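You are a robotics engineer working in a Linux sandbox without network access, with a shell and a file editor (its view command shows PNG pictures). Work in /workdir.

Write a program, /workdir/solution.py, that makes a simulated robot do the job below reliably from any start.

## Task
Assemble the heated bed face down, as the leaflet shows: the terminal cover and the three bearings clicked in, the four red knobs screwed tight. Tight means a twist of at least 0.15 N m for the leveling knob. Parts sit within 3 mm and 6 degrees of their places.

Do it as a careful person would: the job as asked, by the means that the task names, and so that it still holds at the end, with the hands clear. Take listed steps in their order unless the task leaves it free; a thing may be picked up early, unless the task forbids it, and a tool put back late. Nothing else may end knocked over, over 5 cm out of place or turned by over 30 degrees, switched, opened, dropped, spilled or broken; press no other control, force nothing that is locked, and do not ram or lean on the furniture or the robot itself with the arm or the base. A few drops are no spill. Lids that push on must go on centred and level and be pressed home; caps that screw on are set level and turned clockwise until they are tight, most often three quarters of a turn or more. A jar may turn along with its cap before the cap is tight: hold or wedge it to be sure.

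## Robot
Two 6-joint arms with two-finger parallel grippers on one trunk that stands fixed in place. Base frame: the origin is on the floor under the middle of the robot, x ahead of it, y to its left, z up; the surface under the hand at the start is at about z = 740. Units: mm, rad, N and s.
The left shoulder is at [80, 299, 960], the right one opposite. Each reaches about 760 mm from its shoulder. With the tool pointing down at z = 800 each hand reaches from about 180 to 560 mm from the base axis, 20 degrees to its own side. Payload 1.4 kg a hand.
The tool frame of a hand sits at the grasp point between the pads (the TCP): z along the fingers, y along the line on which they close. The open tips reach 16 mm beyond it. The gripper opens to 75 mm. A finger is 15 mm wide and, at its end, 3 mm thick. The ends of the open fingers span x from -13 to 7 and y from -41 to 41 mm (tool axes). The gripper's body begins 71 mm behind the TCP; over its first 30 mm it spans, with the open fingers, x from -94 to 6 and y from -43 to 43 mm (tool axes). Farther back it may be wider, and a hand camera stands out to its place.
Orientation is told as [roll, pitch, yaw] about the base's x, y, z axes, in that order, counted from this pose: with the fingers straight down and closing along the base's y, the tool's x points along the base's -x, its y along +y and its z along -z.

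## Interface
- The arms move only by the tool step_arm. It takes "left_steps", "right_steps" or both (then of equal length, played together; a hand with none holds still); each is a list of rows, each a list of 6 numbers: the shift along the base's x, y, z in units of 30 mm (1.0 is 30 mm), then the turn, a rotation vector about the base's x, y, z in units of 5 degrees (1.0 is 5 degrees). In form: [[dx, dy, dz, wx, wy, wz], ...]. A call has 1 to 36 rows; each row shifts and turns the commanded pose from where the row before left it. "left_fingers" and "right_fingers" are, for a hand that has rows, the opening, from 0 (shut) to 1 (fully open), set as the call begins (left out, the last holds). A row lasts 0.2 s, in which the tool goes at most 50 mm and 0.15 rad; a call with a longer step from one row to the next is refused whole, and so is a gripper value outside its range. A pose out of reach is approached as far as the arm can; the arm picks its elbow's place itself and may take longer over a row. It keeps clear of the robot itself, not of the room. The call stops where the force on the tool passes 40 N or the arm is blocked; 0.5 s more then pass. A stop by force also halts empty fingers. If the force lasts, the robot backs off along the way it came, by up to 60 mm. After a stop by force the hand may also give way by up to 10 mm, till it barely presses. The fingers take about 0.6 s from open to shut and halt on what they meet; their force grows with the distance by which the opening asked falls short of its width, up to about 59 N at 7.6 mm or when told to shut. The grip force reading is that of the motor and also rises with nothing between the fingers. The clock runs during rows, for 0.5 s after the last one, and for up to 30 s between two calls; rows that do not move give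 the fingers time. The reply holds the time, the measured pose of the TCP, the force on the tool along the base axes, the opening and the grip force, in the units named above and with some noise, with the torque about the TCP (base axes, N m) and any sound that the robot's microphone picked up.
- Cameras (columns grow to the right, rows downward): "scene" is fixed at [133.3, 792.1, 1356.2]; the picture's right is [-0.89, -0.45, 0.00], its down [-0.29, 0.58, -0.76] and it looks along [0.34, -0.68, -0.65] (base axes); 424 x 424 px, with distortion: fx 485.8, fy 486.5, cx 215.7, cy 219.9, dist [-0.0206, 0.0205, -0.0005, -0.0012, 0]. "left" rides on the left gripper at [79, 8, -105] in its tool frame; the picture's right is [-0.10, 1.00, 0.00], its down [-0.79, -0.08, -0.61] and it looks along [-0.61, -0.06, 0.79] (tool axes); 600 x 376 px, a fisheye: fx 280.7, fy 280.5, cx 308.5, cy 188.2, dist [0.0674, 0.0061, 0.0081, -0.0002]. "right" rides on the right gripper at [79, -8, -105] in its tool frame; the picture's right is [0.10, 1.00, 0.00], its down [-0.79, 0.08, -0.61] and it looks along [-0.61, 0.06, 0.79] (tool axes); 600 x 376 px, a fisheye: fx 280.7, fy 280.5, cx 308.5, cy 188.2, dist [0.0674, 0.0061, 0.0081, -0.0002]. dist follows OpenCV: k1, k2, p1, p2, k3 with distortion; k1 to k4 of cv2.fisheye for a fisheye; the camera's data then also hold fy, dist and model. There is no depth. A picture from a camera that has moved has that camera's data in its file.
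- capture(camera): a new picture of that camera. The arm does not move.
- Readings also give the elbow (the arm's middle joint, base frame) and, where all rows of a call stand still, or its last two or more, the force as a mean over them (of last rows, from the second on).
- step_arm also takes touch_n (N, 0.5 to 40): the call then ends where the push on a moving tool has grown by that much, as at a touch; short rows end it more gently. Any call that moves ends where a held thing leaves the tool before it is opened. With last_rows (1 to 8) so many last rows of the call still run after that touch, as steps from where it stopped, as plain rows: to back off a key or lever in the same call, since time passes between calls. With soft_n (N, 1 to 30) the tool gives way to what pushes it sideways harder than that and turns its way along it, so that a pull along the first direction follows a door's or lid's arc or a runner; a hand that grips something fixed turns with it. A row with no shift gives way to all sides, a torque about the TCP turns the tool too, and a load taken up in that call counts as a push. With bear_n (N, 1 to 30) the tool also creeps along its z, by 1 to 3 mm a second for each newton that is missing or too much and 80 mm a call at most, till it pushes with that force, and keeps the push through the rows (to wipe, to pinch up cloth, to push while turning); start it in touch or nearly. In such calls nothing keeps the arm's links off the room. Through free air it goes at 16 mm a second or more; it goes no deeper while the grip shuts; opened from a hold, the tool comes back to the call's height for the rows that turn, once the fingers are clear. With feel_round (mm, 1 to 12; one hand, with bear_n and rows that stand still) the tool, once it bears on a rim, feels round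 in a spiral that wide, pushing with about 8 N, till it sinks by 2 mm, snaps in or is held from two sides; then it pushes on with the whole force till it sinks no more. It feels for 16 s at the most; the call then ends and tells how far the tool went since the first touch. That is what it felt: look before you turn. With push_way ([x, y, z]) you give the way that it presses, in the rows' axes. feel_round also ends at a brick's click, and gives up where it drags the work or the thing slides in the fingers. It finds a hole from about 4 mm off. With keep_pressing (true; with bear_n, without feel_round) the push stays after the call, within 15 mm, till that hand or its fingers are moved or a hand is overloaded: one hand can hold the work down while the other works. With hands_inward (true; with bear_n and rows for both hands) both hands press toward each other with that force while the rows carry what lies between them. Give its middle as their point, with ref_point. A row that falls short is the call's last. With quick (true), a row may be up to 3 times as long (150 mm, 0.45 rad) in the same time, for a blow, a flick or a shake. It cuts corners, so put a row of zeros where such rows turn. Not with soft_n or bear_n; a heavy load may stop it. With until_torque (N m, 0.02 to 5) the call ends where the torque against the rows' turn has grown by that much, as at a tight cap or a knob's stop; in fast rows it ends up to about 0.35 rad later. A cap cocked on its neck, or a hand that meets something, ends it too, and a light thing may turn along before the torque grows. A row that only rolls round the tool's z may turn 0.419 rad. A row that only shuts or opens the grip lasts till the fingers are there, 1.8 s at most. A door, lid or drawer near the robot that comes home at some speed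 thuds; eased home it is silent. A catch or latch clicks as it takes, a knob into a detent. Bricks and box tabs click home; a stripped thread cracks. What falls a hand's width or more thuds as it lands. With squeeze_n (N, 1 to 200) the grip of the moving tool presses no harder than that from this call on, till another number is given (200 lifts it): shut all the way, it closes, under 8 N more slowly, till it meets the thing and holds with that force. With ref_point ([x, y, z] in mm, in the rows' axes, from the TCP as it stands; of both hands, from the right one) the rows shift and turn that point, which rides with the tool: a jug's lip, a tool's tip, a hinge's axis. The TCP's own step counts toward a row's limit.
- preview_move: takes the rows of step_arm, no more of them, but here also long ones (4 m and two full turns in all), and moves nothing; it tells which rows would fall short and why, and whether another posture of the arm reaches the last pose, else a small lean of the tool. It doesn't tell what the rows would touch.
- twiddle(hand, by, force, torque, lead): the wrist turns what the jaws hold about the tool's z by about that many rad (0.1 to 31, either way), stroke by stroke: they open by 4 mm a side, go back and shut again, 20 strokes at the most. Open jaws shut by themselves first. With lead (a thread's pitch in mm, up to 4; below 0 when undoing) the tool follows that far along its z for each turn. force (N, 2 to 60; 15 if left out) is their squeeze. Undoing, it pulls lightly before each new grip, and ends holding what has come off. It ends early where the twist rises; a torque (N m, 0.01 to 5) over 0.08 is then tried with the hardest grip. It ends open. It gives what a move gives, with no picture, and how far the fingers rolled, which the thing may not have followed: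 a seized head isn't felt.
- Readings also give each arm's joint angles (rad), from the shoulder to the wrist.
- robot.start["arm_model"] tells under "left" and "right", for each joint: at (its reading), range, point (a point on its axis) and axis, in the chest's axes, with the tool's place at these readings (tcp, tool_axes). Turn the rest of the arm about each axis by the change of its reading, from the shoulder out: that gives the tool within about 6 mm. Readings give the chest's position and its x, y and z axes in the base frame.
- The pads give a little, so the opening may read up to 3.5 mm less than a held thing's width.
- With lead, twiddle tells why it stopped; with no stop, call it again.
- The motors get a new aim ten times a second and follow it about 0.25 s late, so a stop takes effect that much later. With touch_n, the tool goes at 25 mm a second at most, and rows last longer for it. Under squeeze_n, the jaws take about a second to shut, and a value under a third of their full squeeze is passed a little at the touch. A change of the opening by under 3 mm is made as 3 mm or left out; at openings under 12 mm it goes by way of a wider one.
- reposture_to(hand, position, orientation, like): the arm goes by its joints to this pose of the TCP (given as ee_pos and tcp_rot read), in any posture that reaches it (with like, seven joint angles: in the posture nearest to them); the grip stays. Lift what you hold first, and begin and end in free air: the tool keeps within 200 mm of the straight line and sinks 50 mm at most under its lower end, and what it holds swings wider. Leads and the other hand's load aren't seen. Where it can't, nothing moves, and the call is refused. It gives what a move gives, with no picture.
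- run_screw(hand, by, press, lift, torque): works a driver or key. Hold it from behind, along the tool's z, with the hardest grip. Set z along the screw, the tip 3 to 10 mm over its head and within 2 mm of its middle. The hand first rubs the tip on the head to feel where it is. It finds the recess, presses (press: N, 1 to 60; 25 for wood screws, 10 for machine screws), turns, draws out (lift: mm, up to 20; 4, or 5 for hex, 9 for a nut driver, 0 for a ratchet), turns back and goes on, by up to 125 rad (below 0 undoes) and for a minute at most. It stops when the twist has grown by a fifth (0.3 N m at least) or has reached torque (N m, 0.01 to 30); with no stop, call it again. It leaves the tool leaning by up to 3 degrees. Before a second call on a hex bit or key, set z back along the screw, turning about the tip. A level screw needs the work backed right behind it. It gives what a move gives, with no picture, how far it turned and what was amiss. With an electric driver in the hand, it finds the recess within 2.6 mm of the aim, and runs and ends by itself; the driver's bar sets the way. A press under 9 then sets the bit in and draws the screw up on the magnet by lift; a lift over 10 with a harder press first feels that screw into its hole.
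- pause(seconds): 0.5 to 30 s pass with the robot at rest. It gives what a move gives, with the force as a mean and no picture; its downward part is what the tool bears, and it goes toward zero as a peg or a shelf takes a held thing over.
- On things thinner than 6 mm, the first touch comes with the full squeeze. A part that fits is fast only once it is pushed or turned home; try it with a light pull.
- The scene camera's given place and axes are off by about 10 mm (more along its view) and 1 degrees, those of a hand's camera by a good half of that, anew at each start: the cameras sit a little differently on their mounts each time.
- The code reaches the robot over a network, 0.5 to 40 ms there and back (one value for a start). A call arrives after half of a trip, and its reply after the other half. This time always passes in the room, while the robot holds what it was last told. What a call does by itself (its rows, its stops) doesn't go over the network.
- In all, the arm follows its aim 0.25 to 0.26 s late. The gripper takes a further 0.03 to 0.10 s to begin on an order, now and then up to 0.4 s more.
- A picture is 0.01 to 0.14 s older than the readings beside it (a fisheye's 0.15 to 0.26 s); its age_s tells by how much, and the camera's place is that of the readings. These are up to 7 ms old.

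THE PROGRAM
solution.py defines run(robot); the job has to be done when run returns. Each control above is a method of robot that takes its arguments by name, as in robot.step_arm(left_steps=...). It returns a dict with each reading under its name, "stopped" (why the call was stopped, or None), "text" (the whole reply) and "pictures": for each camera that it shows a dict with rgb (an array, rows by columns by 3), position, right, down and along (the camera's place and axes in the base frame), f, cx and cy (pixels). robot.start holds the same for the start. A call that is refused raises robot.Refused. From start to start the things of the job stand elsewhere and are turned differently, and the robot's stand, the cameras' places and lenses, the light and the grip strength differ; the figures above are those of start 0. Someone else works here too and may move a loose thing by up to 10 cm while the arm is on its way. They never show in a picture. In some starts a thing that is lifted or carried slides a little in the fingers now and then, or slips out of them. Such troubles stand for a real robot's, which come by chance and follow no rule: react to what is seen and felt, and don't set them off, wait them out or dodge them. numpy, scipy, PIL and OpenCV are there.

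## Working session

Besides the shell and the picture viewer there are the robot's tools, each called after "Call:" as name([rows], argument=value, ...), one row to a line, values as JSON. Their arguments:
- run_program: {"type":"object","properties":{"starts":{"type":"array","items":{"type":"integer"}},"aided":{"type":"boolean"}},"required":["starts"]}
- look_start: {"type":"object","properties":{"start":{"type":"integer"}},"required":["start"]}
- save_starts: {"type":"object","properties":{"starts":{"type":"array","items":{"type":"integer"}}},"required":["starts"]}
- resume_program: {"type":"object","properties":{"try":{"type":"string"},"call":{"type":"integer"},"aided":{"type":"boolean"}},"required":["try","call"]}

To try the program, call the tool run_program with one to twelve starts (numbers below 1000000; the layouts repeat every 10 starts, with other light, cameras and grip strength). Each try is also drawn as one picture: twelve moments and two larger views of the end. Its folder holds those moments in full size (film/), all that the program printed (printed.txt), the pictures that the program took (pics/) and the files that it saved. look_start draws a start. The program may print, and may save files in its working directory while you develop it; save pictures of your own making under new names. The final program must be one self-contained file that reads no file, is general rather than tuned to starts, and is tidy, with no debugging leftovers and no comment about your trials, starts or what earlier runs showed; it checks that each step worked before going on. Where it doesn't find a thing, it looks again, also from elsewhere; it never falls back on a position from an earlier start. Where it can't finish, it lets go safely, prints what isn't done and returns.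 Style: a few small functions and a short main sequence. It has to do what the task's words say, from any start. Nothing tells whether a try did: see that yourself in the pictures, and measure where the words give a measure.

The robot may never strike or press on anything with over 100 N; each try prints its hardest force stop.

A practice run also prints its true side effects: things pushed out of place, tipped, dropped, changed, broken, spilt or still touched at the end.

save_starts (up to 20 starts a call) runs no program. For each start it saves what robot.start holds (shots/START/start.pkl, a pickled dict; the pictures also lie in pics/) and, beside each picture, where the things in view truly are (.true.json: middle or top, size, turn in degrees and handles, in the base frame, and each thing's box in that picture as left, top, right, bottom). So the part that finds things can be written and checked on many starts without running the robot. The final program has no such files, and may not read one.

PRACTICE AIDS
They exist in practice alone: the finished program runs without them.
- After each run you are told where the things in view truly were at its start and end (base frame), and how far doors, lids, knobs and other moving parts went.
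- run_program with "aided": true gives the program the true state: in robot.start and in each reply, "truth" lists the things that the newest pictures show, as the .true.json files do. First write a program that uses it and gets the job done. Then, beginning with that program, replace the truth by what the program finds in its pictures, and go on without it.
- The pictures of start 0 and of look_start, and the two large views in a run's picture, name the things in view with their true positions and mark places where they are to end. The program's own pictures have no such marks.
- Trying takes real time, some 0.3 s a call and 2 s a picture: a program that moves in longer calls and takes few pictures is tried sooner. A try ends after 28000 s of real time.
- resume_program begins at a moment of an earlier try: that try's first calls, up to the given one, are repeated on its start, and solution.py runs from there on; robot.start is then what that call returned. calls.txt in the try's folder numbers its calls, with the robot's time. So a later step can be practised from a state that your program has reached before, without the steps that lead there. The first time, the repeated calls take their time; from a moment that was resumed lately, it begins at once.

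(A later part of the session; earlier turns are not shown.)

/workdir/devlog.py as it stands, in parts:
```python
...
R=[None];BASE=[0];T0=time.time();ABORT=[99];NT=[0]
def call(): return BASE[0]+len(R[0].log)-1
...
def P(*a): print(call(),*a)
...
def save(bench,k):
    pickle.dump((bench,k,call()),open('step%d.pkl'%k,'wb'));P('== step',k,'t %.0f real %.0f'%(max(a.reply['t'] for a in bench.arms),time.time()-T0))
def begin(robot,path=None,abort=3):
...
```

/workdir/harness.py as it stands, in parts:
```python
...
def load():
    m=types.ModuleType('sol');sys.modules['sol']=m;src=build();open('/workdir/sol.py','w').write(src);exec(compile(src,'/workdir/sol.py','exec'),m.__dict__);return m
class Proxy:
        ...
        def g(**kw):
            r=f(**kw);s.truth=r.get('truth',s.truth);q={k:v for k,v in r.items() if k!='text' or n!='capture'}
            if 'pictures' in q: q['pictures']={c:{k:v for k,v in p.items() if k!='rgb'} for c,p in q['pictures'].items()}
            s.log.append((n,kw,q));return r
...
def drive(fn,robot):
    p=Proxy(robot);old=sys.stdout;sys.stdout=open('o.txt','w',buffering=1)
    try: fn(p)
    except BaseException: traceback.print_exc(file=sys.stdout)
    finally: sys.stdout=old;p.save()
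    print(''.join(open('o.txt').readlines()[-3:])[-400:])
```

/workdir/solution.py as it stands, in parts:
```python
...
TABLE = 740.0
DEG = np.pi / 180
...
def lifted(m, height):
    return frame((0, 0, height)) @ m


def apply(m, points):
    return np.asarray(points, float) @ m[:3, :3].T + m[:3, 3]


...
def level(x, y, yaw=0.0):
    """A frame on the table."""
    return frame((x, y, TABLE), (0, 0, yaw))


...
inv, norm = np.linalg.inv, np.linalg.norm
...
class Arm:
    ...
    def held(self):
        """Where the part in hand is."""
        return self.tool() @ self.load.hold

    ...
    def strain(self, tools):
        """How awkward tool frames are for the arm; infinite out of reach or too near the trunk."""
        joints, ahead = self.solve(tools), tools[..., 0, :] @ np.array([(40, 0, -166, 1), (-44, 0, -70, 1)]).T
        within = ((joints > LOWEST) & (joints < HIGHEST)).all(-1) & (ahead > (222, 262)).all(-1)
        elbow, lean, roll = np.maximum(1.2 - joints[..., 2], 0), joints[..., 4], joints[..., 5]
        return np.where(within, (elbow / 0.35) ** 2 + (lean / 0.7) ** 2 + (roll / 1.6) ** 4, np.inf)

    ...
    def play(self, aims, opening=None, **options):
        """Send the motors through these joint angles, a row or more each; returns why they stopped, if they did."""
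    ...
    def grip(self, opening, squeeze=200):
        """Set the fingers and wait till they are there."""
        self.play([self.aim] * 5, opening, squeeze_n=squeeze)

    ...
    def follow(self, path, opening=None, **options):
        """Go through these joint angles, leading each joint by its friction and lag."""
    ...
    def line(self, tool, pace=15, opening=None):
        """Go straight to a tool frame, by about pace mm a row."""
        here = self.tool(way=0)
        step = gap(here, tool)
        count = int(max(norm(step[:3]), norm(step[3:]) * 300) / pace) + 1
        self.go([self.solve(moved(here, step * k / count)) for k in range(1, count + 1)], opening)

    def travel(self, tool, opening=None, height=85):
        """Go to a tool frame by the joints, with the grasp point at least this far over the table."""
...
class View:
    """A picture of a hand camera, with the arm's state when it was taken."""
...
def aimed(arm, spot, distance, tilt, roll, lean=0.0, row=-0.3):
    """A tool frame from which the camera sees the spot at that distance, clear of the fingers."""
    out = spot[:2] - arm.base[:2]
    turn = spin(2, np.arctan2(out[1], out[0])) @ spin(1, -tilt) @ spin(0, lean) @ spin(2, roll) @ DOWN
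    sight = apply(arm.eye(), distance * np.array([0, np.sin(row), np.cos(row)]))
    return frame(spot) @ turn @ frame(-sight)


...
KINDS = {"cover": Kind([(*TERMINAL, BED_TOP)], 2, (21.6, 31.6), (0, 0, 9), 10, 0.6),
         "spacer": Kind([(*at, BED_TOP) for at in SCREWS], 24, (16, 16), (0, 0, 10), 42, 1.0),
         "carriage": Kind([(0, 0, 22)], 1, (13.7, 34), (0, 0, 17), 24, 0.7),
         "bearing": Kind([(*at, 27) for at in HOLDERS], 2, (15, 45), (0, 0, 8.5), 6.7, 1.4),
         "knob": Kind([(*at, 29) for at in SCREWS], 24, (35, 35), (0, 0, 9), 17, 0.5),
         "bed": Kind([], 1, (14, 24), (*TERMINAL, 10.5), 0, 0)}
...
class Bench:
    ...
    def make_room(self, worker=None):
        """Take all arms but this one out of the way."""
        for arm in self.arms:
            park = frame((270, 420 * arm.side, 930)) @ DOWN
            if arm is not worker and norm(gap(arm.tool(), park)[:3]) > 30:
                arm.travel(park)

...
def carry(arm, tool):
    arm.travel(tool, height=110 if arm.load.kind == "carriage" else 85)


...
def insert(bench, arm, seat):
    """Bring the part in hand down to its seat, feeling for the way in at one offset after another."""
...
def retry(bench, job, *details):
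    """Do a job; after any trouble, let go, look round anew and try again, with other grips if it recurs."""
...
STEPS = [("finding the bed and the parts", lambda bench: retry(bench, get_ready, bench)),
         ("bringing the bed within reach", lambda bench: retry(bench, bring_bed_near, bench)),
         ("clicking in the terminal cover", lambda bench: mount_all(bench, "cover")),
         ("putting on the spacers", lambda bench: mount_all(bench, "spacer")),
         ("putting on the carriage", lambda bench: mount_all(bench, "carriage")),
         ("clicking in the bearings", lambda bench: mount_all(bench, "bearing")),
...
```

```bash
cd /workdir && cat > mp.py <<'E'
# mp.py cols scale run:first-last ... -> v/a.png (the program's own pictures)
import sys,glob,numpy as np,cv2,os
from PIL import Image
cols=int(sys.argv[1]);sc=float(sys.argv[2]);ims=[]
for a in sys.argv[3:]:
    r,c=a.split(':');lo,hi=map(int,c.split('-'))
    fs=sorted((int(os.path.basename(f).split('_')[0]),f) for f in glob.glob('runs/%s/pics/*.png'%r.replace('_','_start')))
    for n,f in fs:
        if lo<=n<=hi:
            im=cv2.resize(np.array(Image.open(f).convert('RGB')),(int(600*sc),int(376*sc)),interpolation=cv2.INTER_AREA)
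            cv2.putText(im,r[4:]+' '+os.path.basename(f)[:-4],(3,14),0,0.5,(0,0,255),1);ims.append(im)
h,w=ims[0].shape[:2];W=np.zeros((h*((len(ims)+cols-1)//cols),w*cols,3),np.uint8)
for k,i in enumerate(ims): W[k//cols*h:k//cols*h+h,k%cols*w:k%cols*w+w]=i
Image.fromarray(W).save('v/a.png');print(len(ims))
E
sed -n 655,712p runs/059_start106/calls.txt | awk '{printf "%s:%s:%s ",$1,$2,substr($4,1,4)}'; echo; sed -n 312,366p runs/059_start107/calls.txt | awk '{printf "%s:%s:%s ",$1,$2,substr($4,1,4)}'; echo; python mp.py 4 0.5 059_106:657-676 059_106:700-715 059_107:314-334 059_107:357-370
```

```text
655:929.0:capt 656:934.6:step 657:935.3:repo 658:936.0:repo 659:936.0:capt 660:937.6:step 661:939.6:step 662:940.7:step 663:941.8:step 664:943.0:step 665:944.1:step 666:946.4:step 667:946.4:capt 668:951.9:step 669:952.6:repo 670:953.3:repo 671:954.5:step 672:956.2:step 673:957.3:step 674:959.0:step 675:964.0:step 676:966.5:step 677:966.5:capt 678:969.4:step 679:969.5:capt 680:972.2:step 681:972.2:capt 682:975.0:step 683:975.0:capt 684:978.1:step 685:978.1:capt 686:980.9:step 687:980.9:capt 688:983.9:step 689:986.4:step 690:986.4:capt 691:989.5:step 692:989.6:capt 693:992.7:step 694:992.7:capt 695:995.3:step 696:995.3:capt 697:998.8:step 698:998.8:capt 699:1001.6:step 700:1001.6:capt 701:1009.1:step 702:1009.1:capt 703:1011.9:step 704:1014.5:step 705:1015.2:repo 706:1015.9:repo 707:1015.9:capt 708:1017.6:step 709:1019.3:step 710:1020.5:step 711:1021.6:step 712:1022.7:step 
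312:443.8:step 313:446.9:step 314:447.6:repo 315:448.4:repo 316:448.4:capt 317:450.0:step 318:451.1:step 319:452.8:step 320:453.9:step 321:455.1:step 322:456.2:step 323:457.9:step 324:457.9:capt 325:460.2:step 326:461.0:repo 327:461.7:repo 328:462.8:step 329:464.5:step 330:465.6:step 331:467.4:step 332:470.3:step 333:472.8:step 334:472.8:capt 335:475.8:step 336:475.8:capt 337:478.5:step 338:478.6:capt 339:481.1:step 340:481.1:capt 341:484.2:step 342:484.2:capt 343:487.0:step 344:487.0:capt 345:489.9:step 346:492.5:step 347:492.5:capt 348:495.2:step 349:495.2:capt 350:497.9:step 351:497.9:capt 352:500.5:step 353:500.5:capt 354:503.4:step 355:503.4:capt 356:506.2:step 357:506.2:capt 358:516.5:step 359:516.5:capt 360:521.3:step 361:522.0:repo 362:522.7:repo 363:522.7:capt 364:524.3:step 365:526.1:step 366:527.2:step 
9
```

View /workdir/v/a.png

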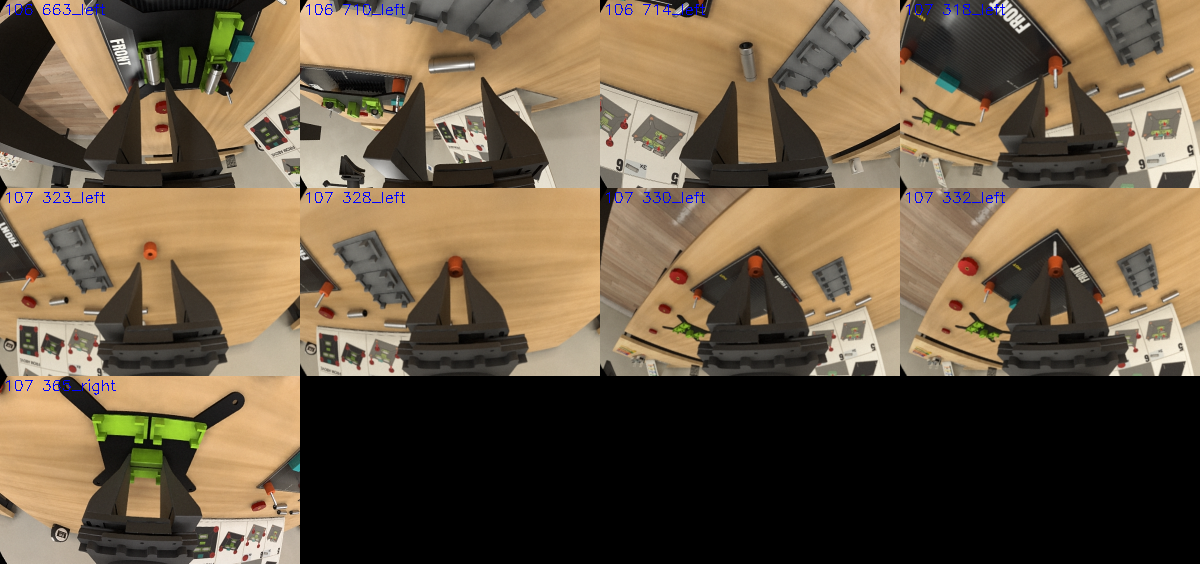

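```bash
cd /workdir && cat > mp.py <<'E'
# mp.py cols scale run:firstcall-lastcall ... -> v/a.png (the program's own pictures)
import sys,glob,numpy as np,cv2,os
from PIL import Image
cols=int(sys.argv[1]);sc=float(sys.argv[2]);ims=[]
for a in sys.argv[3:]:
    r,c=a.split(':');lo,hi=map(int,c.split('-'));d='runs/'+r.replace('_','_start')
    fs=[f for n,f in sorted((int(os.path.basename(f).split('_')[0]),f) for f in glob.glob(d+'/pics/*.png')) if n>0]
    cs=[int(l.split()[0]) for l in open(d+'/calls.txt') if l.rstrip().endswith('capture')]
    assert len(fs)==len(cs),(len(fs),len(cs))
    for n,f in zip(cs,fs):
        if lo<=n<=hi:
            im=cv2.resize(np.array(Image.open(f).convert('RGB')),(int(600*sc),int(376*sc)),interpolation=cv2.INTER_AREA)
            cv2.putText(im,'%s call %d'%(r[4:],n),(3,14),0,0.5,(0,0,255),1);ims.append(im)
h,w=ims[0].shape[:2];W=np.zeros((h*((len(ims)+cols-1)//cols),w*cols,3),np.uint8)
for k,i in enumerate(ims): W[k//cols*h:k//cols*h+h,k%cols*w:k%cols*w+w]=i
Image.fromarray(W).save('v/a.png');print(len(ims))
E
python mp.py 4 0.5 059_106:657-681 059_106:702-720 059_107:314-325 059_107:347-350 059_107:359-375
```

```text
19
```

View /workdir/v/a.png

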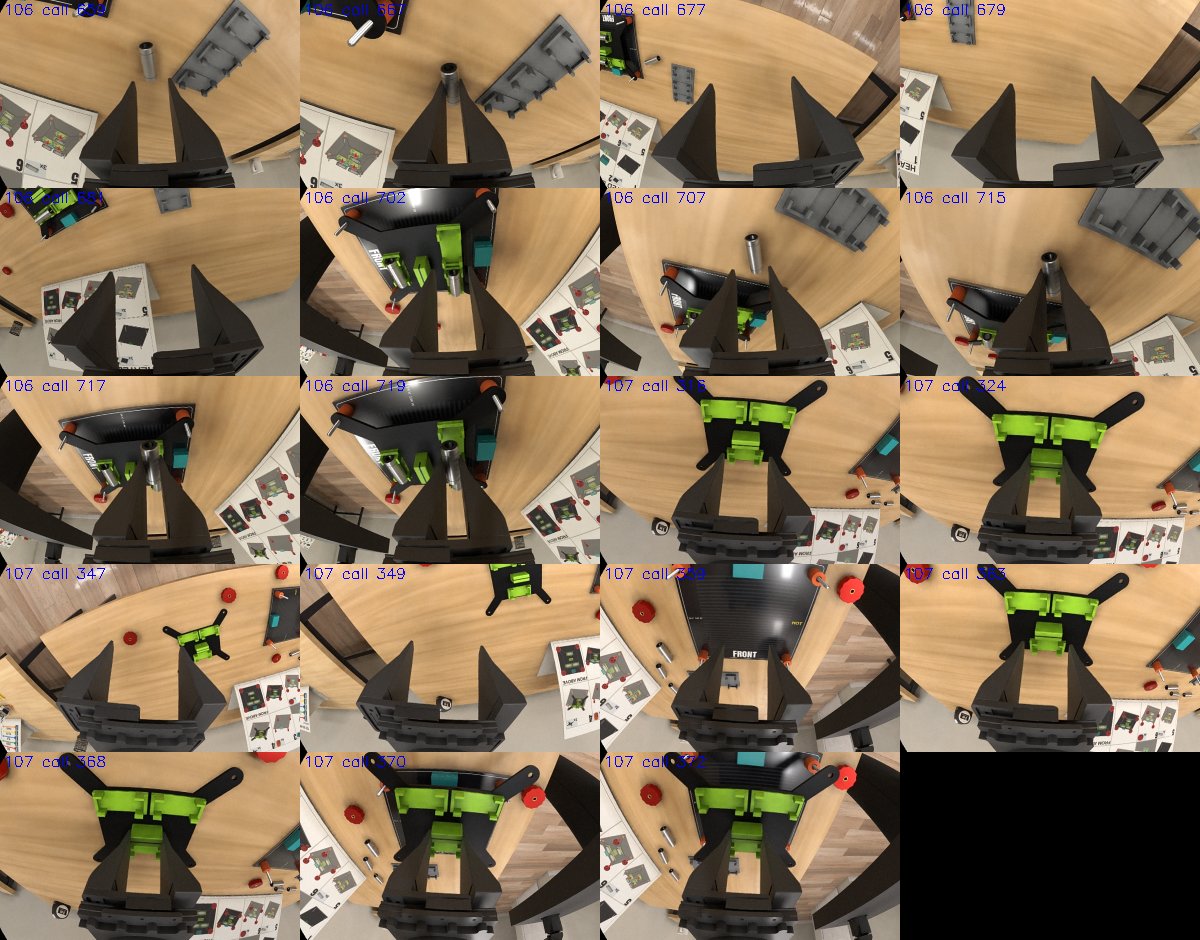

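```bash
cd /workdir && python - <<'E'
import re,glob
n=0;runs=0
for f in sorted(glob.glob('runs/05[0-8]_start*/o.txt')):
    k=0;mv='';runs+=1;ev=[]
    for l in open(f):
        if ' MOVE ' in l: k=0;mv=l.split()[2];n+=1
        m=re.search(r'load (\S+) (\S+) shift (\S+)',l)
        if m:
            k+=1
            if float(m[3])>3 and float(m[2])>0.6 and mv!='bearing': ev.append('%s look%d %s'%(mv,k,m[1]))
        if 'TROUBLE' in l and ('left the tool' in l or 'slipped' in l): ev.append('OUT '+mv+' %d'%k)
    if ev: print(f[5:16],ev[:5])
print(runs,n)
E
for r in 054 055 056 057 058; do echo $r $(ls -d runs/${r}_* | wc -l) $(grep -l "TROUBLE the \(spacer\|knob\|cover\|carriage\|bearing\) is not where" runs/${r}_*/o.txt | sed 's/.*start//;s/.o.txt//'); done
```

```text
054_start46 ['carriage look1 [1.1,-0.,-4.7,0.1,-1.3,0.1]']
055_start51 ['spacer look1 [-0.8,0.6,-1.5,-0.1,0.,0.]', 'knob look1 [-0.2,-0.3,-3.2,0.5,-0.5,0.6]']
055_start56 ['cover look1 [-0.6,0.,-2.,-0.2,0.5,-0.1]', 'carriage look1 [-0.1,-0.,-4.3,0.2,0.3,-0.2]', 'OUT bearing 0']
055_start64 ['carriage look1 [-0.2,-0.,-4.3,0.1,0.1,0.]']
055_start66 ['knob look1 [-0.1,-0.2,-1.8,1.3,-0.5,1.1]']
057_start60 ['spacer look1 [-0.5,0.5,-1.7,-0.3,-0.3,0.1]']
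057_start62 ['cover look1 [-0.8,0.1,-1.4,0.1,1.5,-0.3]', 'carriage look1 [1.1,-0.1,-5.,-0.1,-3.,0.2]']
058_start81 ['knob look1 [-0.5,-0.5,-3.6,-0.9,0.6,-0.3]']
058_start83 ['carriage look1 [-0.2,0.6,-4.8,1.2,0.,-0.1]', 'knob look1 [-0.4,-0.6,-2.4,1.3,-1.8,-0.2]']
64 881
054 10 41 48 49
055 12 52 53 55 66
056 1
057 12 61 63 67 68 73 74
058 12 79
```

```bash
cd /workdir && cat dev_full.py && cat > dev_drop.py <<'E'
import sys
sys.path.insert(0,'/workdir')
import os
os.environ['OMP_NUM_THREADS']='1'
import harness
S=harness.load()
from devlog import *
import devlog
def drop(bench,arm,seat,g):
    """carry toward the seat and let go over the bed"""
    kind=arm.load.kind;door=lifted(seat,KINDS[kind].entry)
    tool=bench.bed@door@inv(arm.load.hold);high=lifted(tool,max(TABLE+85-tool[2,3],14))
    def go(path,opening=None):
        over=[k for k,q in enumerate(path) if abs((inv(bench.bed)@arm.tool(q,0)@arm.load.hold)[:2,3]).max()<95] or [len(path)-1]
        k=int(g.choice(over));arm.follow(path[:k+1])
    arm.go=go
    try: carry(arm,high)
    finally: del arm.go
    at=(inv(bench.bed)@arm.held())[:3,3];w=arm.load.width;arm.load=None
    arm.grip(w+5);arm.play([arm.aim]*5);P('DROP',kind,'at',at.round())
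    arm.grip(75);arm.line(lifted(arm.tool(),60))
def inspect(bench):
    views=[]
    for arm in bench.arms:
        bench.make_room(arm)
        for tilt,roll in ((0.35,0),(0.35,1.2),(0.35,-1.2)):
            t=aimed(arm,bench.bed[:3,3]+(0,0,20),260,tilt,roll)
            if np.isfinite(arm.strain(t)): arm.travel(t,75);views.append(View(arm));Image.fromarray(views[-1].raw).save('insp%d_%d.png'%(call(),len(views)))
    T=devlog.R[0].truth
    pickle.dump((bench,views,T),open('insp%d.pkl'%call(),'wb'))
    return T
def main(robot):
    n=int(os.getcwd().split('start')[-1]);g=np.random.default_rng(n)
    bench,k=begin(robot,abort=8)
    kind,first={0:('cover',2),1:('cover',2),2:('spacer',3),3:('spacer',3),4:('carriage',4),5:('carriage',4),6:('bearing',5),7:('bearing',5),8:('bearing',5),9:('knob',6),10:('knob',6),11:('knob',6)}[n-120]
    for k in range(first): STEPS[k][1](bench);save(bench,k+1)
    for kind in [kind]+['spacer']*(kind=='cover'):
        for at in KINDS[kind].seats[:3]:
            arm,seat=retry(bench,fetch,bench,kind,at);drop(bench,arm,seat,g)
            if kind in ('bearing','knob','carriage'): T=inspect(bench)
    T=inspect(bench)
    bed=[t for t in T if t['name']=='heated bed'][0];B=level(*bed['centre'][:2],bed['yaw']*DEG)
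    for t in T:
        c=apply(inv(B),t['centre'])
        if abs(c[:2]).max()<170 and t['name']!='heated bed': P('END',t['name'],c.round(),'tilt',t['tilt'])
    print('\n\n')
def run(robot): harness.drive(main,robot)
E
cp dev_drop.py solution.py
```

```text
import sys
sys.path.insert(0,'/workdir')
import os
os.environ['OMP_NUM_THREADS']='1'
import harness
S=harness.load()
from devlog import *
def main(robot):
    bench,k=begin(robot,abort=6)
    steps(bench,k)
def run(robot): harness.drive(main,robot)
```

Call:
run_program(starts=[120,121,122,123,124,125,126,127,128,129,130,131], aided=true)

```text
start 120: the program ran to its end; ended at 476 s after 287 calls; force stops 0; side effects: none; picture: runs/060_start120/film.png
truly, at the start (base frame, mm): heated bed middle [470.0, 100.0, 763.0], turned -90.0 degrees; silicone spacer middle [638.0, 140.0, 749.0], turned -167.0 degrees; silicone spacer middle [310.0, 474.0, 749.0], turned 56.0 degrees; silicone spacer middle [471.0, 228.0, 749.0], turned -121.0 degrees; silicone spacer middle [309.0, 434.0, 749.0], turned 115.0 degrees; bed carriage middle [441.0, -232.0, 752.0], turned -83.0 degrees; terminal cover middle [523.0, 428.0, 747.0], turned 69.0 degrees; linear bearing middle [402.0, 329.0, 747.0], turned -77.0 degrees; linear bearing middle [315.0, 232.0, 747.0], turned -21.0 degrees; linear bearing middle [602.0, 303.0, 747.0], turned -72.0 degrees; leveling knob middle [331.0, 20.0, 746.0], turned 42.0 degrees; leveling knob middle [534.0, -90.0, 746.0], turned 155.0 degrees; leveling knob middle [459.0, -67.0, 746.0], turned 168.0 degrees; leveling knob middle [296.0, -202.0, 746.0], turned -168.0 degrees; bearing rest middle [505.0, 310.0, 748.0], turned -90.0 degrees
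truly, at the end (base frame, mm): heated bed middle [406.0, -3.0, 763.0], turned -91.0 degrees; silicone spacer middle [638.0, 140.0, 749.0], turned -167.0 degrees; silicone spacer middle [412.0, 21.0, 751.0], turned -46.0 degrees; silicone spacer middle [417.0, -153.0, 747.0], turned -60.0 degrees; silicone spacer middle [326.0, 75.0, 789.0], turned 49.0 degrees; bed carriage middle [441.0, -232.0, 752.0], turned -83.0 degrees; terminal cover middle [511.0, 9.0, 749.0], turned 110.0 degrees; linear bearing middle [402.0, 329.0, 747.0], turned -77.0 degrees; linear bearing middle [315.0, 232.0, 747.0], turned -21.0 degrees; linear bearing middle [602.0, 303.0, 747.0], turned -72.0 degrees; leveling knob middle [307.0, 157.0, 746.0], turned -12.0 degrees; leveling knob middle [534.0, -90.0, 746.0], turned 155.0 degrees; leveling knob middle [280.0, -130.0, 746.0], turned 164.0 degrees; leveling knob middle [296.0, -202.0, 746.0], turned -168.0 degrees; bearing rest middle [505.0, 310.0, 748.0], turned -90.0 degrees; leaflet middle [786.0, 100.0, 873.0], turned -93.0 degrees

start 121: the program ran to its end; ended at 463 s after 278 calls; force stops 0; side effects: none; picture: runs/060_start121/film.png
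truly, at the start (base frame, mm): heated bed middle [540.0, -8.0, 763.0], turned 77.0 degrees; silicone spacer middle [607.0, 400.0, 749.0], turned -14.0 degrees; silicone spacer middle [358.0, -14.0, 749.0], turned 17.0 degrees; silicone spacer middle [600.0, 345.0, 749.0], turned 135.0 degrees; silicone spacer middle [573.0, 306.0, 749.0], turned 19.0 degrees; bed carriage middle [579.0, -224.0, 752.0], turned -90.0 degrees; terminal cover middle [395.0, 58.0, 747.0], turned 84.0 degrees; linear bearing middle [374.0, 162.0, 747.0], turned -106.0 degrees; linear bearing middle [445.0, 144.0, 747.0], turned -135.0 degrees; linear bearing middle [368.0, 237.0, 747.0], turned -62.0 degrees; leveling knob middle [345.0, -361.0, 746.0], turned -176.0 degrees; leveling knob middle [601.0, -388.0, 746.0], turned 51.0 degrees; leveling knob middle [409.0, -329.0, 746.0], turned 164.0 degrees; leveling knob middle [419.0, -441.0, 746.0], turned -25.0 degrees; bearing rest middle [555.0, 210.0, 748.0], turned -90.0 degrees
truly, at the end (base frame, mm): heated bed middle [441.0, 12.0, 763.0], turned 91.0 degrees; silicone spacer middle [607.0, 400.0, 749.0], turned -14.0 degrees; silicone spacer middle [376.0, 41.0, 753.0], turned 12.0 degrees; silicone spacer middle [561.0, -154.0, 747.0], turned -54.0 degrees; silicone spacer middle [435.0, -5.0, 753.0], turned -24.0 degrees; bed carriage middle [579.0, -224.0, 752.0], turned -90.0 degrees; terminal cover middle [401.0, 75.0, 751.0], turned 86.0 degrees; linear bearing middle [374.0, 162.0, 747.0], turned -106.0 degrees; linear bearing middle [445.0, 144.0, 747.0], turned -135.0 degrees; linear bearing middle [368.0, 237.0, 747.0], turned -62.0 degrees; leveling knob middle [345.0, -361.0, 746.0], turned -176.0 degrees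; leveling knob middle [409.0, -329.0, 746.0], turned 164.0 degrees; leveling knob middle [419.0, -441.0, 746.0], turned -25.0 degrees; bearing rest middle [555.0, 210.0, 748.0], turned -90.0 degrees; leaflet middle [839.0, 63.0, 873.0], turned -83.0 degrees

start 122: the program ran to its end; ended at 572 s after 365 calls; force stops 0; side effects: none; picture: runs/060_start122/film.png
truly, at the start (base frame, mm): heated bed middle [491.0, -29.0, 763.0], turned 98.0 degrees; silicone spacer middle [372.0, 509.0, 749.0], turned -85.0 degrees; silicone spacer middle [299.0, 209.0, 749.0], turned -88.0 degrees; silicone spacer middle [359.0, 83.0, 749.0], turned -148.0 degrees; silicone spacer middle [307.0, 264.0, 749.0], turned -77.0 degrees; bed carriage middle [529.0, -297.0, 752.0], turned 86.0 degrees; terminal cover middle [707.0, 310.0, 747.0], turned -122.0 degrees; linear bearing middle [442.0, 404.0, 747.0], turned -148.0 degrees; linear bearing middle [396.0, 146.0, 747.0], turned 75.0 degrees; linear bearing middle [563.0, 153.0, 747.0], turned -155.0 degrees; leveling knob middle [352.0, -35.0, 746.0], turned 91.0 degrees; leveling knob middle [421.0, -466.0, 746.0], turned -44.0 degrees; leveling knob middle [332.0, -407.0, 746.0], turned -25.0 degrees; leveling knob middle [371.0, -304.0, 746.0], turned -35.0 degrees; bearing rest middle [505.0, 260.0, 748.0], turned -90.0 degrees
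truly, at the end (base frame, mm): heated bed middle [437.0, -5.0, 763.0], turned 89.0 degrees; silicone spacer middle [282.0, 39.0, 749.0], turned 176.0 degrees; silicone spacer middle [450.0, 57.0, 753.0], turned -111.0 degrees; silicone spacer middle [361.0, -79.0, 753.0], turned -163.0 degrees; silicone spacer middle [307.0, 264.0, 749.0], turned -77.0 degrees; bed carriage middle [529.0, -297.0, 752.0], turned 86.0 degrees; terminal cover middle [362.0, -3.0, 751.0], turned -91.0 degrees; linear bearing middle [442.0, 404.0, 747.0], turned -148.0 degrees; linear bearing middle [396.0, 146.0, 747.0], turned 75.0 degrees; linear bearing middle [563.0, 153.0, 747.0], turned -155.0 degrees; leveling knob middle [300.0, -100.0, 746.0], turned 88.0 degrees; leveling knob middle [421.0, -466.0, 746.0], turned -44.0 degrees; leveling knob middle [332.0, -407.0, 746.0], turned -25.0 degrees; leveling knob middle [371.0, -304.0, 746.0], turned -35.0 degrees; bearing rest middle [505.0, 260.0, 748.0], turned -90.0 degrees; leaflet middle [739.0, -7.0, 873.0], turned -90.0 degrees

start 123: the program ran to its end; ended at 616 s after 411 calls; force stops 0; side effects: none; picture: runs/060_start123/film.png
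truly, at the start (base frame, mm): heated bed middle [572.0, -37.0, 763.0], turned -82.0 degrees; silicone spacer middle [421.0, 130.0, 749.0], turned -67.0 degrees; silicone spacer middle [467.0, 146.0, 749.0], turned -139.0 degrees; silicone spacer middle [414.0, 12.0, 749.0], turned 19.0 degrees; silicone spacer middle [432.0, -44.0, 749.0], turned -24.0 degrees; bed carriage middle [579.0, -269.0, 752.0], turned 77.0 degrees; terminal cover middle [421.0, -97.0, 747.0], turned -122.0 degrees; linear bearing middle [722.0, 110.0, 747.0], turned -3.0 degrees; linear bearing middle [536.0, 235.0, 747.0], turned 32.0 degrees; linear bearing middle [699.0, -14.0, 747.0], turned 98.0 degrees; leveling knob middle [574.0, -452.0, 746.0], turned -16.0 degrees; leveling knob middle [473.0, -416.0, 746.0], turned 126.0 degrees; leveling knob middle [493.0, -496.0, 746.0], turned -53.0 degrees; leveling knob middle [424.0, -329.0, 746.0], turned 91.0 degrees; bearing rest middle [605.0, 160.0, 748.0], turned -90.0 degrees
truly, at the end (base frame, mm): heated bed middle [438.0, 2.0, 763.0], turned -91.0 degrees; silicone spacer middle [189.0, 35.0, 53.0], turned 81.0 degrees; silicone spacer middle [509.0, 77.0, 789.0], turned -141.0 degrees; silicone spacer middle [494.0, -32.0, 751.0], turned -160.0 degrees; silicone spacer middle [469.0, -190.0, 749.0], turned -48.0 degrees; bed carriage middle [579.0, -269.0, 752.0], turned 77.0 degrees; terminal cover middle [513.0, 1.0, 751.0], turned -90.0 degrees; linear bearing middle [722.0, 110.0, 747.0], turned -3.0 degrees; linear bearing middle [536.0, 235.0, 747.0], turned 32.0 degrees; linear bearing middle [699.0, -14.0, 747.0], turned 98.0 degrees; leveling knob middle [574.0, -452.0, 746.0], turned -16.0 degrees; leveling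 knob middle [473.0, -416.0, 746.0], turned 126.0 degrees; leveling knob middle [493.0, -496.0, 746.0], turned -53.0 degrees; leveling knob middle [424.0, -329.0, 746.0], turned 91.0 degrees; bearing rest middle [605.0, 160.0, 748.0], turned -90.0 degrees

start 124: the program ran to its end; ended at 672 s after 431 calls; force stops 0; side effects: none; picture: runs/060_start124/film.png
truly, at the start (base frame, mm): heated bed middle [545.0, -29.0, 763.0], turned -90.0 degrees; silicone spacer middle [411.0, 218.0, 749.0], turned 41.0 degrees; silicone spacer middle [463.0, 98.0, 749.0], turned 13.0 degrees; silicone spacer middle [493.0, 144.0, 749.0], turned -36.0 degrees; silicone spacer middle [425.0, 179.0, 749.0], turned 24.0 degrees; bed carriage middle [546.0, -289.0, 752.0], turned -111.0 degrees; terminal cover middle [372.0, 282.0, 747.0], turned -175.0 degrees; linear bearing middle [436.0, 325.0, 747.0], turned 43.0 degrees; linear bearing middle [652.0, 112.0, 747.0], turned -121.0 degrees; linear bearing middle [675.0, -65.0, 747.0], turned -78.0 degrees; leveling knob middle [379.0, -347.0, 746.0], turned -132.0 degrees; leveling knob middle [381.0, -275.0, 746.0], turned -170.0 degrees; leveling knob middle [392.0, -66.0, 746.0], turned 36.0 degrees; leveling knob middle [390.0, -141.0, 746.0], turned 136.0 degrees; bearing rest middle [555.0, 210.0, 748.0], turned -90.0 degrees
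truly, at the end (base frame, mm): heated bed middle [432.0, 3.0, 763.0], turned -91.0 degrees; silicone spacer middle [359.0, 80.0, 753.0], turned 24.0 degrees; silicone spacer middle [505.0, -74.0, 753.0], turned -2.0 degrees; silicone spacer middle [355.0, -70.0, 753.0], turned -68.0 degrees; silicone spacer middle [509.0, 76.0, 753.0], turned 22.0 degrees; bed carriage middle [425.0, 2.0, 798.0], turned -91.0 degrees; terminal cover middle [507.0, 1.0, 751.0], turned -92.0 degrees; linear bearing middle [436.0, 325.0, 747.0], turned 43.0 degrees; linear bearing middle [652.0, 112.0, 747.0], turned -121.0 degrees; linear bearing middle [675.0, -65.0, 747.0], turned -78.0 degrees; leveling knob middle [379.0, -347.0, 746.0], turned -132.0 degrees; leveling knob middle [381.0, -275.0, 746.0], turned -170.0 degrees; leveling knob middle [442.0, -192.0, 746.0], turned 15.0 degrees; leveling knob middle [390.0, -141.0, 746.0], turned 136.0 degrees; bearing rest middle [555.0, 210.0, 748.0], turned -90.0 degrees

start 125: the program ran to its end; ended at 591 s after 389 calls; force stops 0; side effects: none; picture: runs/060_start125/film.png
truly, at the start (base frame, mm): heated bed middle [487.0, 27.0, 763.0], turned -87.0 degrees; silicone spacer middle [634.0, 118.0, 749.0], turned -51.0 degrees; silicone spacer middle [568.0, 281.0, 749.0], turned 52.0 degrees; silicone spacer middle [481.0, 307.0, 749.0], turned -106.0 degrees; silicone spacer middle [648.0, 284.0, 749.0], turned 2.0 degrees; bed carriage middle [556.0, -353.0, 752.0], turned 92.0 degrees; terminal cover middle [427.0, 198.0, 747.0], turned -153.0 degrees; linear bearing middle [412.0, 311.0, 747.0], turned 4.0 degrees; linear bearing middle [675.0, -41.0, 747.0], turned -145.0 degrees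; linear bearing middle [521.0, 352.0, 747.0], turned -25.0 degrees; leveling knob middle [359.0, -392.0, 746.0], turned 80.0 degrees; leveling knob middle [424.0, -507.0, 746.0], turned 31.0 degrees; leveling knob middle [547.0, -120.0, 746.0], turned -63.0 degrees; leveling knob middle [366.0, -302.0, 746.0], turned -163.0 degrees
truly, at the end (base frame, mm): heated bed middle [425.0, -8.0, 763.0], turned -90.0 degrees; silicone spacer middle [499.0, 67.0, 753.0], turned -51.0 degrees; silicone spacer middle [501.0, -82.0, 753.0], turned 10.0 degrees; silicone spacer middle [350.0, -83.0, 753.0], turned -161.0 degrees; silicone spacer middle [349.0, 67.0, 753.0], turned -33.0 degrees; bed carriage middle [448.0, -55.0, 781.0], turned -115.0 degrees; terminal cover middle [500.0, -8.0, 751.0], turned -90.0 degrees; linear bearing middle [412.0, 311.0, 747.0], turned 4.0 degrees; linear bearing middle [675.0, -41.0, 747.0], turned -145.0 degrees; linear bearing middle [521.0, 352.0, 747.0], turned -25.0 degrees; leveling knob middle [359.0, -392.0, 746.0], turned 80.0 degrees; leveling knob middle [424.0, -507.0, 746.0], turned 31.0 degrees; leveling knob middle [547.0, -120.0, 746.0], turned -63.0 degrees; leveling knob middle [366.0, -302.0, 746.0], turned -163.0 degrees; bearing rest middle [555.0, 210.0, 748.0], turned -90.0 degrees

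start 126: the program ran to its end; ended at 931 s after 597 calls; force stops 0; side effects: none; picture: runs/060_start126/film.png
truly, at the start (base frame, mm): heated bed middle [470.0, 50.0, 763.0], turned -90.0 degrees; silicone spacer middle [641.0, 74.0, 749.0], turned -131.0 degrees; silicone spacer middle [665.0, 220.0, 749.0], turned -114.0 degrees; silicone spacer middle [309.0, 322.0, 749.0], turned 127.0 degrees; silicone spacer middle [436.0, 326.0, 749.0], turned 76.0 degrees; bed carriage middle [538.0, -144.0, 752.0], turned 2.0 degrees; terminal cover middle [312.0, 162.0, 747.0], turned -20.0 degrees; linear bearing middle [628.0, 156.0, 747.0], turned -142.0 degrees; linear bearing middle [379.0, 214.0, 747.0], turned 7.0 degrees; linear bearing middle [513.0, 404.0, 747.0], turned -2.0 degrees; leveling knob middle [312.0, 7.0, 746.0], turned -138.0 degrees; leveling knob middle [319.0, -106.0, 746.0], turned -41.0 degrees; leveling knob middle [401.0, -214.0, 746.0], turned 31.0 degrees; leveling knob middle [544.0, -339.0, 746.0], turned 66.0 degrees; bearing rest middle [505.0, 260.0, 748.0], turned -90.0 degrees
truly, at the end (base frame, mm): heated bed middle [430.0, 40.0, 763.0], turned -88.0 degrees; silicone spacer middle [502.0, 118.0, 753.0], turned -130.0 degrees; silicone spacer middle [352.0, 112.0, 753.0], turned -135.0 degrees; silicone spacer middle [507.0, -31.0, 753.0], turned 33.0 degrees; silicone spacer middle [358.0, -36.0, 753.0], turned 16.0 degrees; bed carriage middle [431.0, 40.0, 774.0], turned -88.0 degrees; terminal cover middle [505.0, 43.0, 751.0], turned 91.0 degrees; linear bearing middle [495.0, 221.0, 748.0], turned 180.0 degrees; linear bearing middle [428.0, 172.0, 748.0], turned -37.0 degrees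; linear bearing middle [658.0, -43.0, 747.0], turned 48.0 degrees; leveling knob middle [384.0, -96.0, 746.0], turned -131.0 degrees; leveling knob middle [319.0, -106.0, 746.0], turned -41.0 degrees; leveling knob middle [401.0, -214.0, 746.0], turned 31.0 degrees; leveling knob middle [544.0, -339.0, 746.0], turned 66.0 degrees; bearing rest middle [505.0, 260.0, 748.0], turned -90.0 degrees; leaflet middle [774.0, -60.0, 873.0], turned -92.0 degrees

start 127: the program ran to its end; ended at 1034 s after 691 calls; force stops 0; side effects: bed bearing0 on the floor; picture: runs/060_start127/film.png
truly, at the start (base frame, mm): heated bed middle [443.0, -15.0, 763.0], turned 178.0 degrees; silicone spacer middle [437.0, 234.0, 749.0], turned -150.0 degrees; silicone spacer middle [499.0, 264.0, 749.0], turned 34.0 degrees; silicone spacer middle [388.0, 221.0, 749.0], turned -48.0 degrees; silicone spacer middle [366.0, 275.0, 749.0], turned 81.0 degrees; bed carriage middle [458.0, -310.0, 752.0], turned 93.0 degrees; terminal cover middle [376.0, 132.0, 747.0], turned 19.0 degrees; linear bearing middle [585.0, 60.0, 747.0], turned 95.0 degrees; linear bearing middle [629.0, 125.0, 747.0], turned -100.0 degrees; linear bearing middle [637.0, 214.0, 747.0], turned -89.0 degrees; leveling knob middle [579.0, -34.0, 746.0], turned -91.0 degrees; leveling knob middle [292.0, -70.0, 746.0], turned -11.0 degrees; leveling knob middle [327.0, -226.0, 746.0], turned 143.0 degrees; leveling knob middle [369.0, -481.0, 746.0], turned -21.0 degrees; bearing rest middle [505.0, 160.0, 748.0], turned -90.0 degrees
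truly, at the end (base frame, mm): heated bed middle [425.0, -9.0, 763.0], turned 177.0 degrees; silicone spacer middle [496.0, -88.0, 753.0], turned -171.0 degrees; silicone spacer middle [504.0, 62.0, 753.0], turned 12.0 degrees; silicone spacer middle [346.0, -78.0, 753.0], turned -92.0 degrees; silicone spacer middle [354.0, 71.0, 753.0], turned 24.0 degrees; bed carriage middle [425.0, -9.0, 774.0], turned 177.0 degrees; terminal cover middle [421.0, -84.0, 751.0], turned -3.0 degrees; linear bearing middle [214.0, -618.0, 8.0], turned -62.0 degrees; linear bearing middle [463.0, 102.0, 748.0], turned -19.0 degrees; linear bearing middle [475.0, 116.0, 747.0], turned -18.0 degrees; leveling knob middle [579.0, -34.0, 746.0], turned -91.0 degrees; leveling knob middle [292.0, -70.0, 746.0], turned -11.0 degrees; leveling knob middle [327.0, -226.0, 746.0], turned 143.0 degrees; leveling knob middle [369.0, -481.0, 746.0], turned -21.0 degrees; bearing rest middle [505.0, 160.0, 748.0], turned -90.0 degrees; leaflet middle [770.0, 6.0, 873.0], turned -93.0 degrees

start 128: the program ran to its end; ended at 1061 s after 715 calls; force stops 0; side effects: none; picture: runs/060_start128/film.png
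truly, at the start (base frame, mm): heated bed middle [568.0, -71.0, 763.0], turned 18.0 degrees; silicone spacer middle [414.0, -269.0, 749.0], turned -28.0 degrees; silicone spacer middle [399.0, 18.0, 749.0], turned -81.0 degrees; silicone spacer middle [666.0, 153.0, 749.0], turned -147.0 degrees; silicone spacer middle [556.0, 262.0, 749.0], turned -85.0 degrees; bed carriage middle [574.0, -303.0, 752.0], turned 96.0 degrees; terminal cover middle [423.0, 248.0, 747.0], turned 98.0 degrees; linear bearing middle [416.0, 125.0, 747.0], turned -31.0 degrees; linear bearing middle [527.0, 311.0, 747.0], turned 128.0 degrees; linear bearing middle [668.0, 92.0, 747.0], turned -110.0 degrees; leveling knob middle [402.0, -211.0, 746.0], turned 20.0 degrees; leveling knob middle [390.0, -323.0, 746.0], turned 11.0 degrees; leveling knob middle [432.0, -537.0, 746.0], turned 6.0 degrees; leveling knob middle [372.0, -392.0, 746.0], turned 129.0 degrees
truly, at the end (base frame, mm): heated bed middle [441.0, -5.0, 763.0], turned -1.0 degrees; silicone spacer middle [363.0, -79.0, 753.0], turned 6.0 degrees; silicone spacer middle [514.0, -82.0, 753.0], turned -123.0 degrees; silicone spacer middle [517.0, 68.0, 753.0], turned -162.0 degrees; silicone spacer middle [367.0, 72.0, 753.0], turned -99.0 degrees; bed carriage middle [440.0, -6.0, 774.0], turned -1.0 degrees; terminal cover middle [442.0, 70.0, 751.0], turned 0.0 degrees; linear bearing middle [413.0, 31.0, 774.0], turned -2.0 degrees; linear bearing middle [469.0, 30.0, 774.0], turned 179.0 degrees; linear bearing middle [438.0, -42.0, 776.0], turned 178.0 degrees; leveling knob middle [402.0, -211.0, 746.0], turned 20.0 degrees; leveling knob middle [390.0, -323.0, 746.0], turned 11.0 degrees; leveling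 knob middle [432.0, -537.0, 746.0], turned 6.0 degrees; leveling knob middle [372.0, -392.0, 746.0], turned 129.0 degrees; bearing rest middle [555.0, 160.0, 748.0], turned -90.0 degrees; leaflet middle [812.0, -83.0, 873.0], turned -93.0 degrees

start 129: the program ran to its end; ended at 1101 s after 726 calls; force stops 0; side effects: bed knob3 on the floor; picture: runs/060_start129/film.png
truly, at the start (base frame, mm): heated bed middle [489.0, -45.0, 763.0], turned 101.0 degrees; silicone spacer middle [541.0, 341.0, 749.0], turned -161.0 degrees; silicone spacer middle [298.0, -14.0, 749.0], turned -160.0 degrees; silicone spacer middle [406.0, 257.0, 749.0], turned 162.0 degrees; silicone spacer middle [448.0, 284.0, 749.0], turned 43.0 degrees; bed carriage middle [508.0, -361.0, 752.0], turned 7.0 degrees; terminal cover middle [453.0, 240.0, 747.0], turned 81.0 degrees; linear bearing middle [330.0, 158.0, 747.0], turned -127.0 degrees; linear bearing middle [591.0, 153.0, 747.0], turned -68.0 degrees; linear bearing middle [409.0, 110.0, 747.0], turned -60.0 degrees; leveling knob middle [320.0, 44.0, 746.0], turned -151.0 degrees; leveling knob middle [388.0, -220.0, 746.0], turned -5.0 degrees; leveling knob middle [304.0, -124.0, 746.0], turned 59.0 degrees; leveling knob middle [452.0, -541.0, 746.0], turned 22.0 degrees; bearing rest middle [505.0, 160.0, 748.0], turned -90.0 degrees
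truly, at the end (base frame, mm): heated bed middle [430.0, -5.0, 763.0], turned 88.0 degrees; silicone spacer middle [507.0, 67.0, 753.0], turned 153.0 degrees; silicone spacer middle [501.0, -83.0, 753.0], turned -176.0 degrees; silicone spacer middle [357.0, 73.0, 753.0], turned 126.0 degrees; silicone spacer middle [352.0, -77.0, 753.0], turned -14.0 degrees; bed carriage middle [429.0, -5.0, 774.0], turned 88.0 degrees; terminal cover middle [355.0, -2.0, 751.0], turned 88.0 degrees; linear bearing middle [465.0, -6.0, 775.0], turned -92.0 degrees; linear bearing middle [394.0, 24.0, 775.0], turned -92.0 degrees; linear bearing middle [392.0, -32.0, 775.0], turned -92.0 degrees; leveling knob middle [310.0, -72.0, 746.0], turned 1.0 degrees; leveling knob middle [456.0, -188.0, 746.0], turned -86.0 degrees; leveling knob middle [304.0, -124.0, 746.0], turned 59.0 degrees; bearing rest middle [505.0, 160.0, 748.0], turned -90.0 degrees; leaflet middle [750.0, 13.0, 873.0], turned -99.0 degrees

start 130: the program ran to its end; ended at 1123 s after 746 calls; force stops 0; side effects: none; picture: runs/060_start130/film.png
truly, at the start (base frame, mm): heated bed middle [470.0, 100.0, 763.0], turned -90.0 degrees; silicone spacer middle [638.0, 140.0, 749.0], turned -167.0 degrees; silicone spacer middle [310.0, 474.0, 749.0], turned 56.0 degrees; silicone spacer middle [471.0, 228.0, 749.0], turned -121.0 degrees; silicone spacer middle [309.0, 434.0, 749.0], turned 115.0 degrees; bed carriage middle [441.0, -232.0, 752.0], turned -83.0 degrees; terminal cover middle [523.0, 428.0, 747.0], turned 69.0 degrees; linear bearing middle [402.0, 329.0, 747.0], turned -77.0 degrees; linear bearing middle [315.0, 232.0, 747.0], turned -21.0 degrees; linear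 bearing middle [602.0, 303.0, 747.0], turned -72.0 degrees; leveling knob middle [331.0, 20.0, 746.0], turned 42.0 degrees; leveling knob middle [534.0, -90.0, 746.0], turned 155.0 degrees; leveling knob middle [459.0, -67.0, 746.0], turned 168.0 degrees; leveling knob middle [296.0, -202.0, 746.0], turned -168.0 degrees; bearing rest middle [505.0, 310.0, 748.0], turned -90.0 degrees
truly, at the end (base frame, mm): heated bed middle [404.0, -4.0, 763.0], turned -91.0 degrees; silicone spacer middle [481.0, 69.0, 753.0], turned -164.0 degrees; silicone spacer middle [328.0, -77.0, 753.0], turned -35.0 degrees; silicone spacer middle [478.0, -80.0, 753.0], turned -159.0 degrees; silicone spacer middle [330.0, 72.0, 753.0], turned 49.0 degrees; bed carriage middle [404.0, -3.0, 774.0], turned -91.0 degrees; terminal cover middle [479.0, -6.0, 751.0], turned 88.0 degrees; linear bearing middle [368.0, -3.0, 775.0], turned -91.0 degrees; linear bearing middle [439.0, -32.0, 775.0], turned -91.0 degrees; linear bearing middle [440.0, 24.0, 775.0], turned -91.0 degrees; leveling knob middle [567.0, -157.0, 746.0], turned 1.0 degrees; leveling knob middle [403.0, 34.0, 771.0], turned -179.0 degrees; leveling knob middle [464.0, 100.0, 749.0], turned -120.0 degrees; leveling knob middle [477.0, -79.0, 787.0], turned -164.0 degrees; bearing rest middle [505.0, 310.0, 748.0], turned -90.0 degrees; leaflet middle [786.0, 100.0, 873.0], turned -93.0 degrees

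start 131: the program ran to its end; ended at 1179 s after 779 calls; force stops 0; side effects: none; picture: runs/060_start131/film.png
truly, at the start (base frame, mm): heated bed middle [540.0, -9.0, 763.0], turned 77.0 degrees; silicone spacer middle [607.0, 400.0, 749.0], turned -14.0 degrees; silicone spacer middle [358.0, -14.0, 749.0], turned 17.0 degrees; silicone spacer middle [600.0, 344.0, 749.0], turned 135.0 degrees; silicone spacer middle [573.0, 306.0, 749.0], turned 19.0 degrees; bed carriage middle [579.0, -224.0, 752.0], turned -90.0 degrees; terminal cover middle [395.0, 58.0, 747.0], turned 84.0 degrees; linear bearing middle [374.0, 162.0, 747.0], turned -106.0 degrees; linear bearing middle [445.0, 144.0, 747.0], turned -135.0 degrees; linear bearing middle [369.0, 236.0, 747.0], turned -62.0 degrees; leveling knob middle [345.0, -361.0, 746.0], turned -176.0 degrees; leveling knob middle [601.0, -388.0, 746.0], turned 51.0 degrees; leveling knob middle [409.0, -329.0, 746.0], turned 164.0 degrees; leveling knob middle [419.0, -441.0, 746.0], turned -25.0 degrees; bearing rest middle [555.0, 210.0, 748.0], turned -90.0 degrees
truly, at the end (base frame, mm): heated bed middle [442.0, 11.0, 763.0], turned 91.0 degrees; silicone spacer middle [516.0, 88.0, 753.0], turned -51.0 degrees; silicone spacer middle [368.0, -66.0, 753.0], turned 5.0 degrees; silicone spacer middle [366.0, 85.0, 753.0], turned 94.0 degrees; silicone spacer middle [519.0, -62.0, 753.0], turned -22.0 degrees; bed carriage middle [442.0, 12.0, 774.0], turned 91.0 degrees; terminal cover middle [367.0, 10.0, 751.0], turned 90.0 degrees; linear bearing middle [405.0, 39.0, 775.0], turned -89.0 degrees; linear bearing middle [478.0, 12.0, 775.0], turned 91.0 degrees;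 linear bearing middle [406.0, -17.0, 775.0], turned -89.0 degrees; leveling knob middle [149.0, -109.0, 52.0], turned 144.0 degrees; leveling knob middle [601.0, -388.0, 746.0], turned 51.0 degrees; leveling knob middle [419.0, 37.0, 780.0], turned 102.0 degrees; leveling knob middle [468.0, -78.0, 750.0], turned -165.0 degrees; bearing rest middle [555.0, 210.0, 748.0], turned -90.0 degrees; leaflet middle [839.0, 63.0, 873.0], turned -83.0 degrees
```

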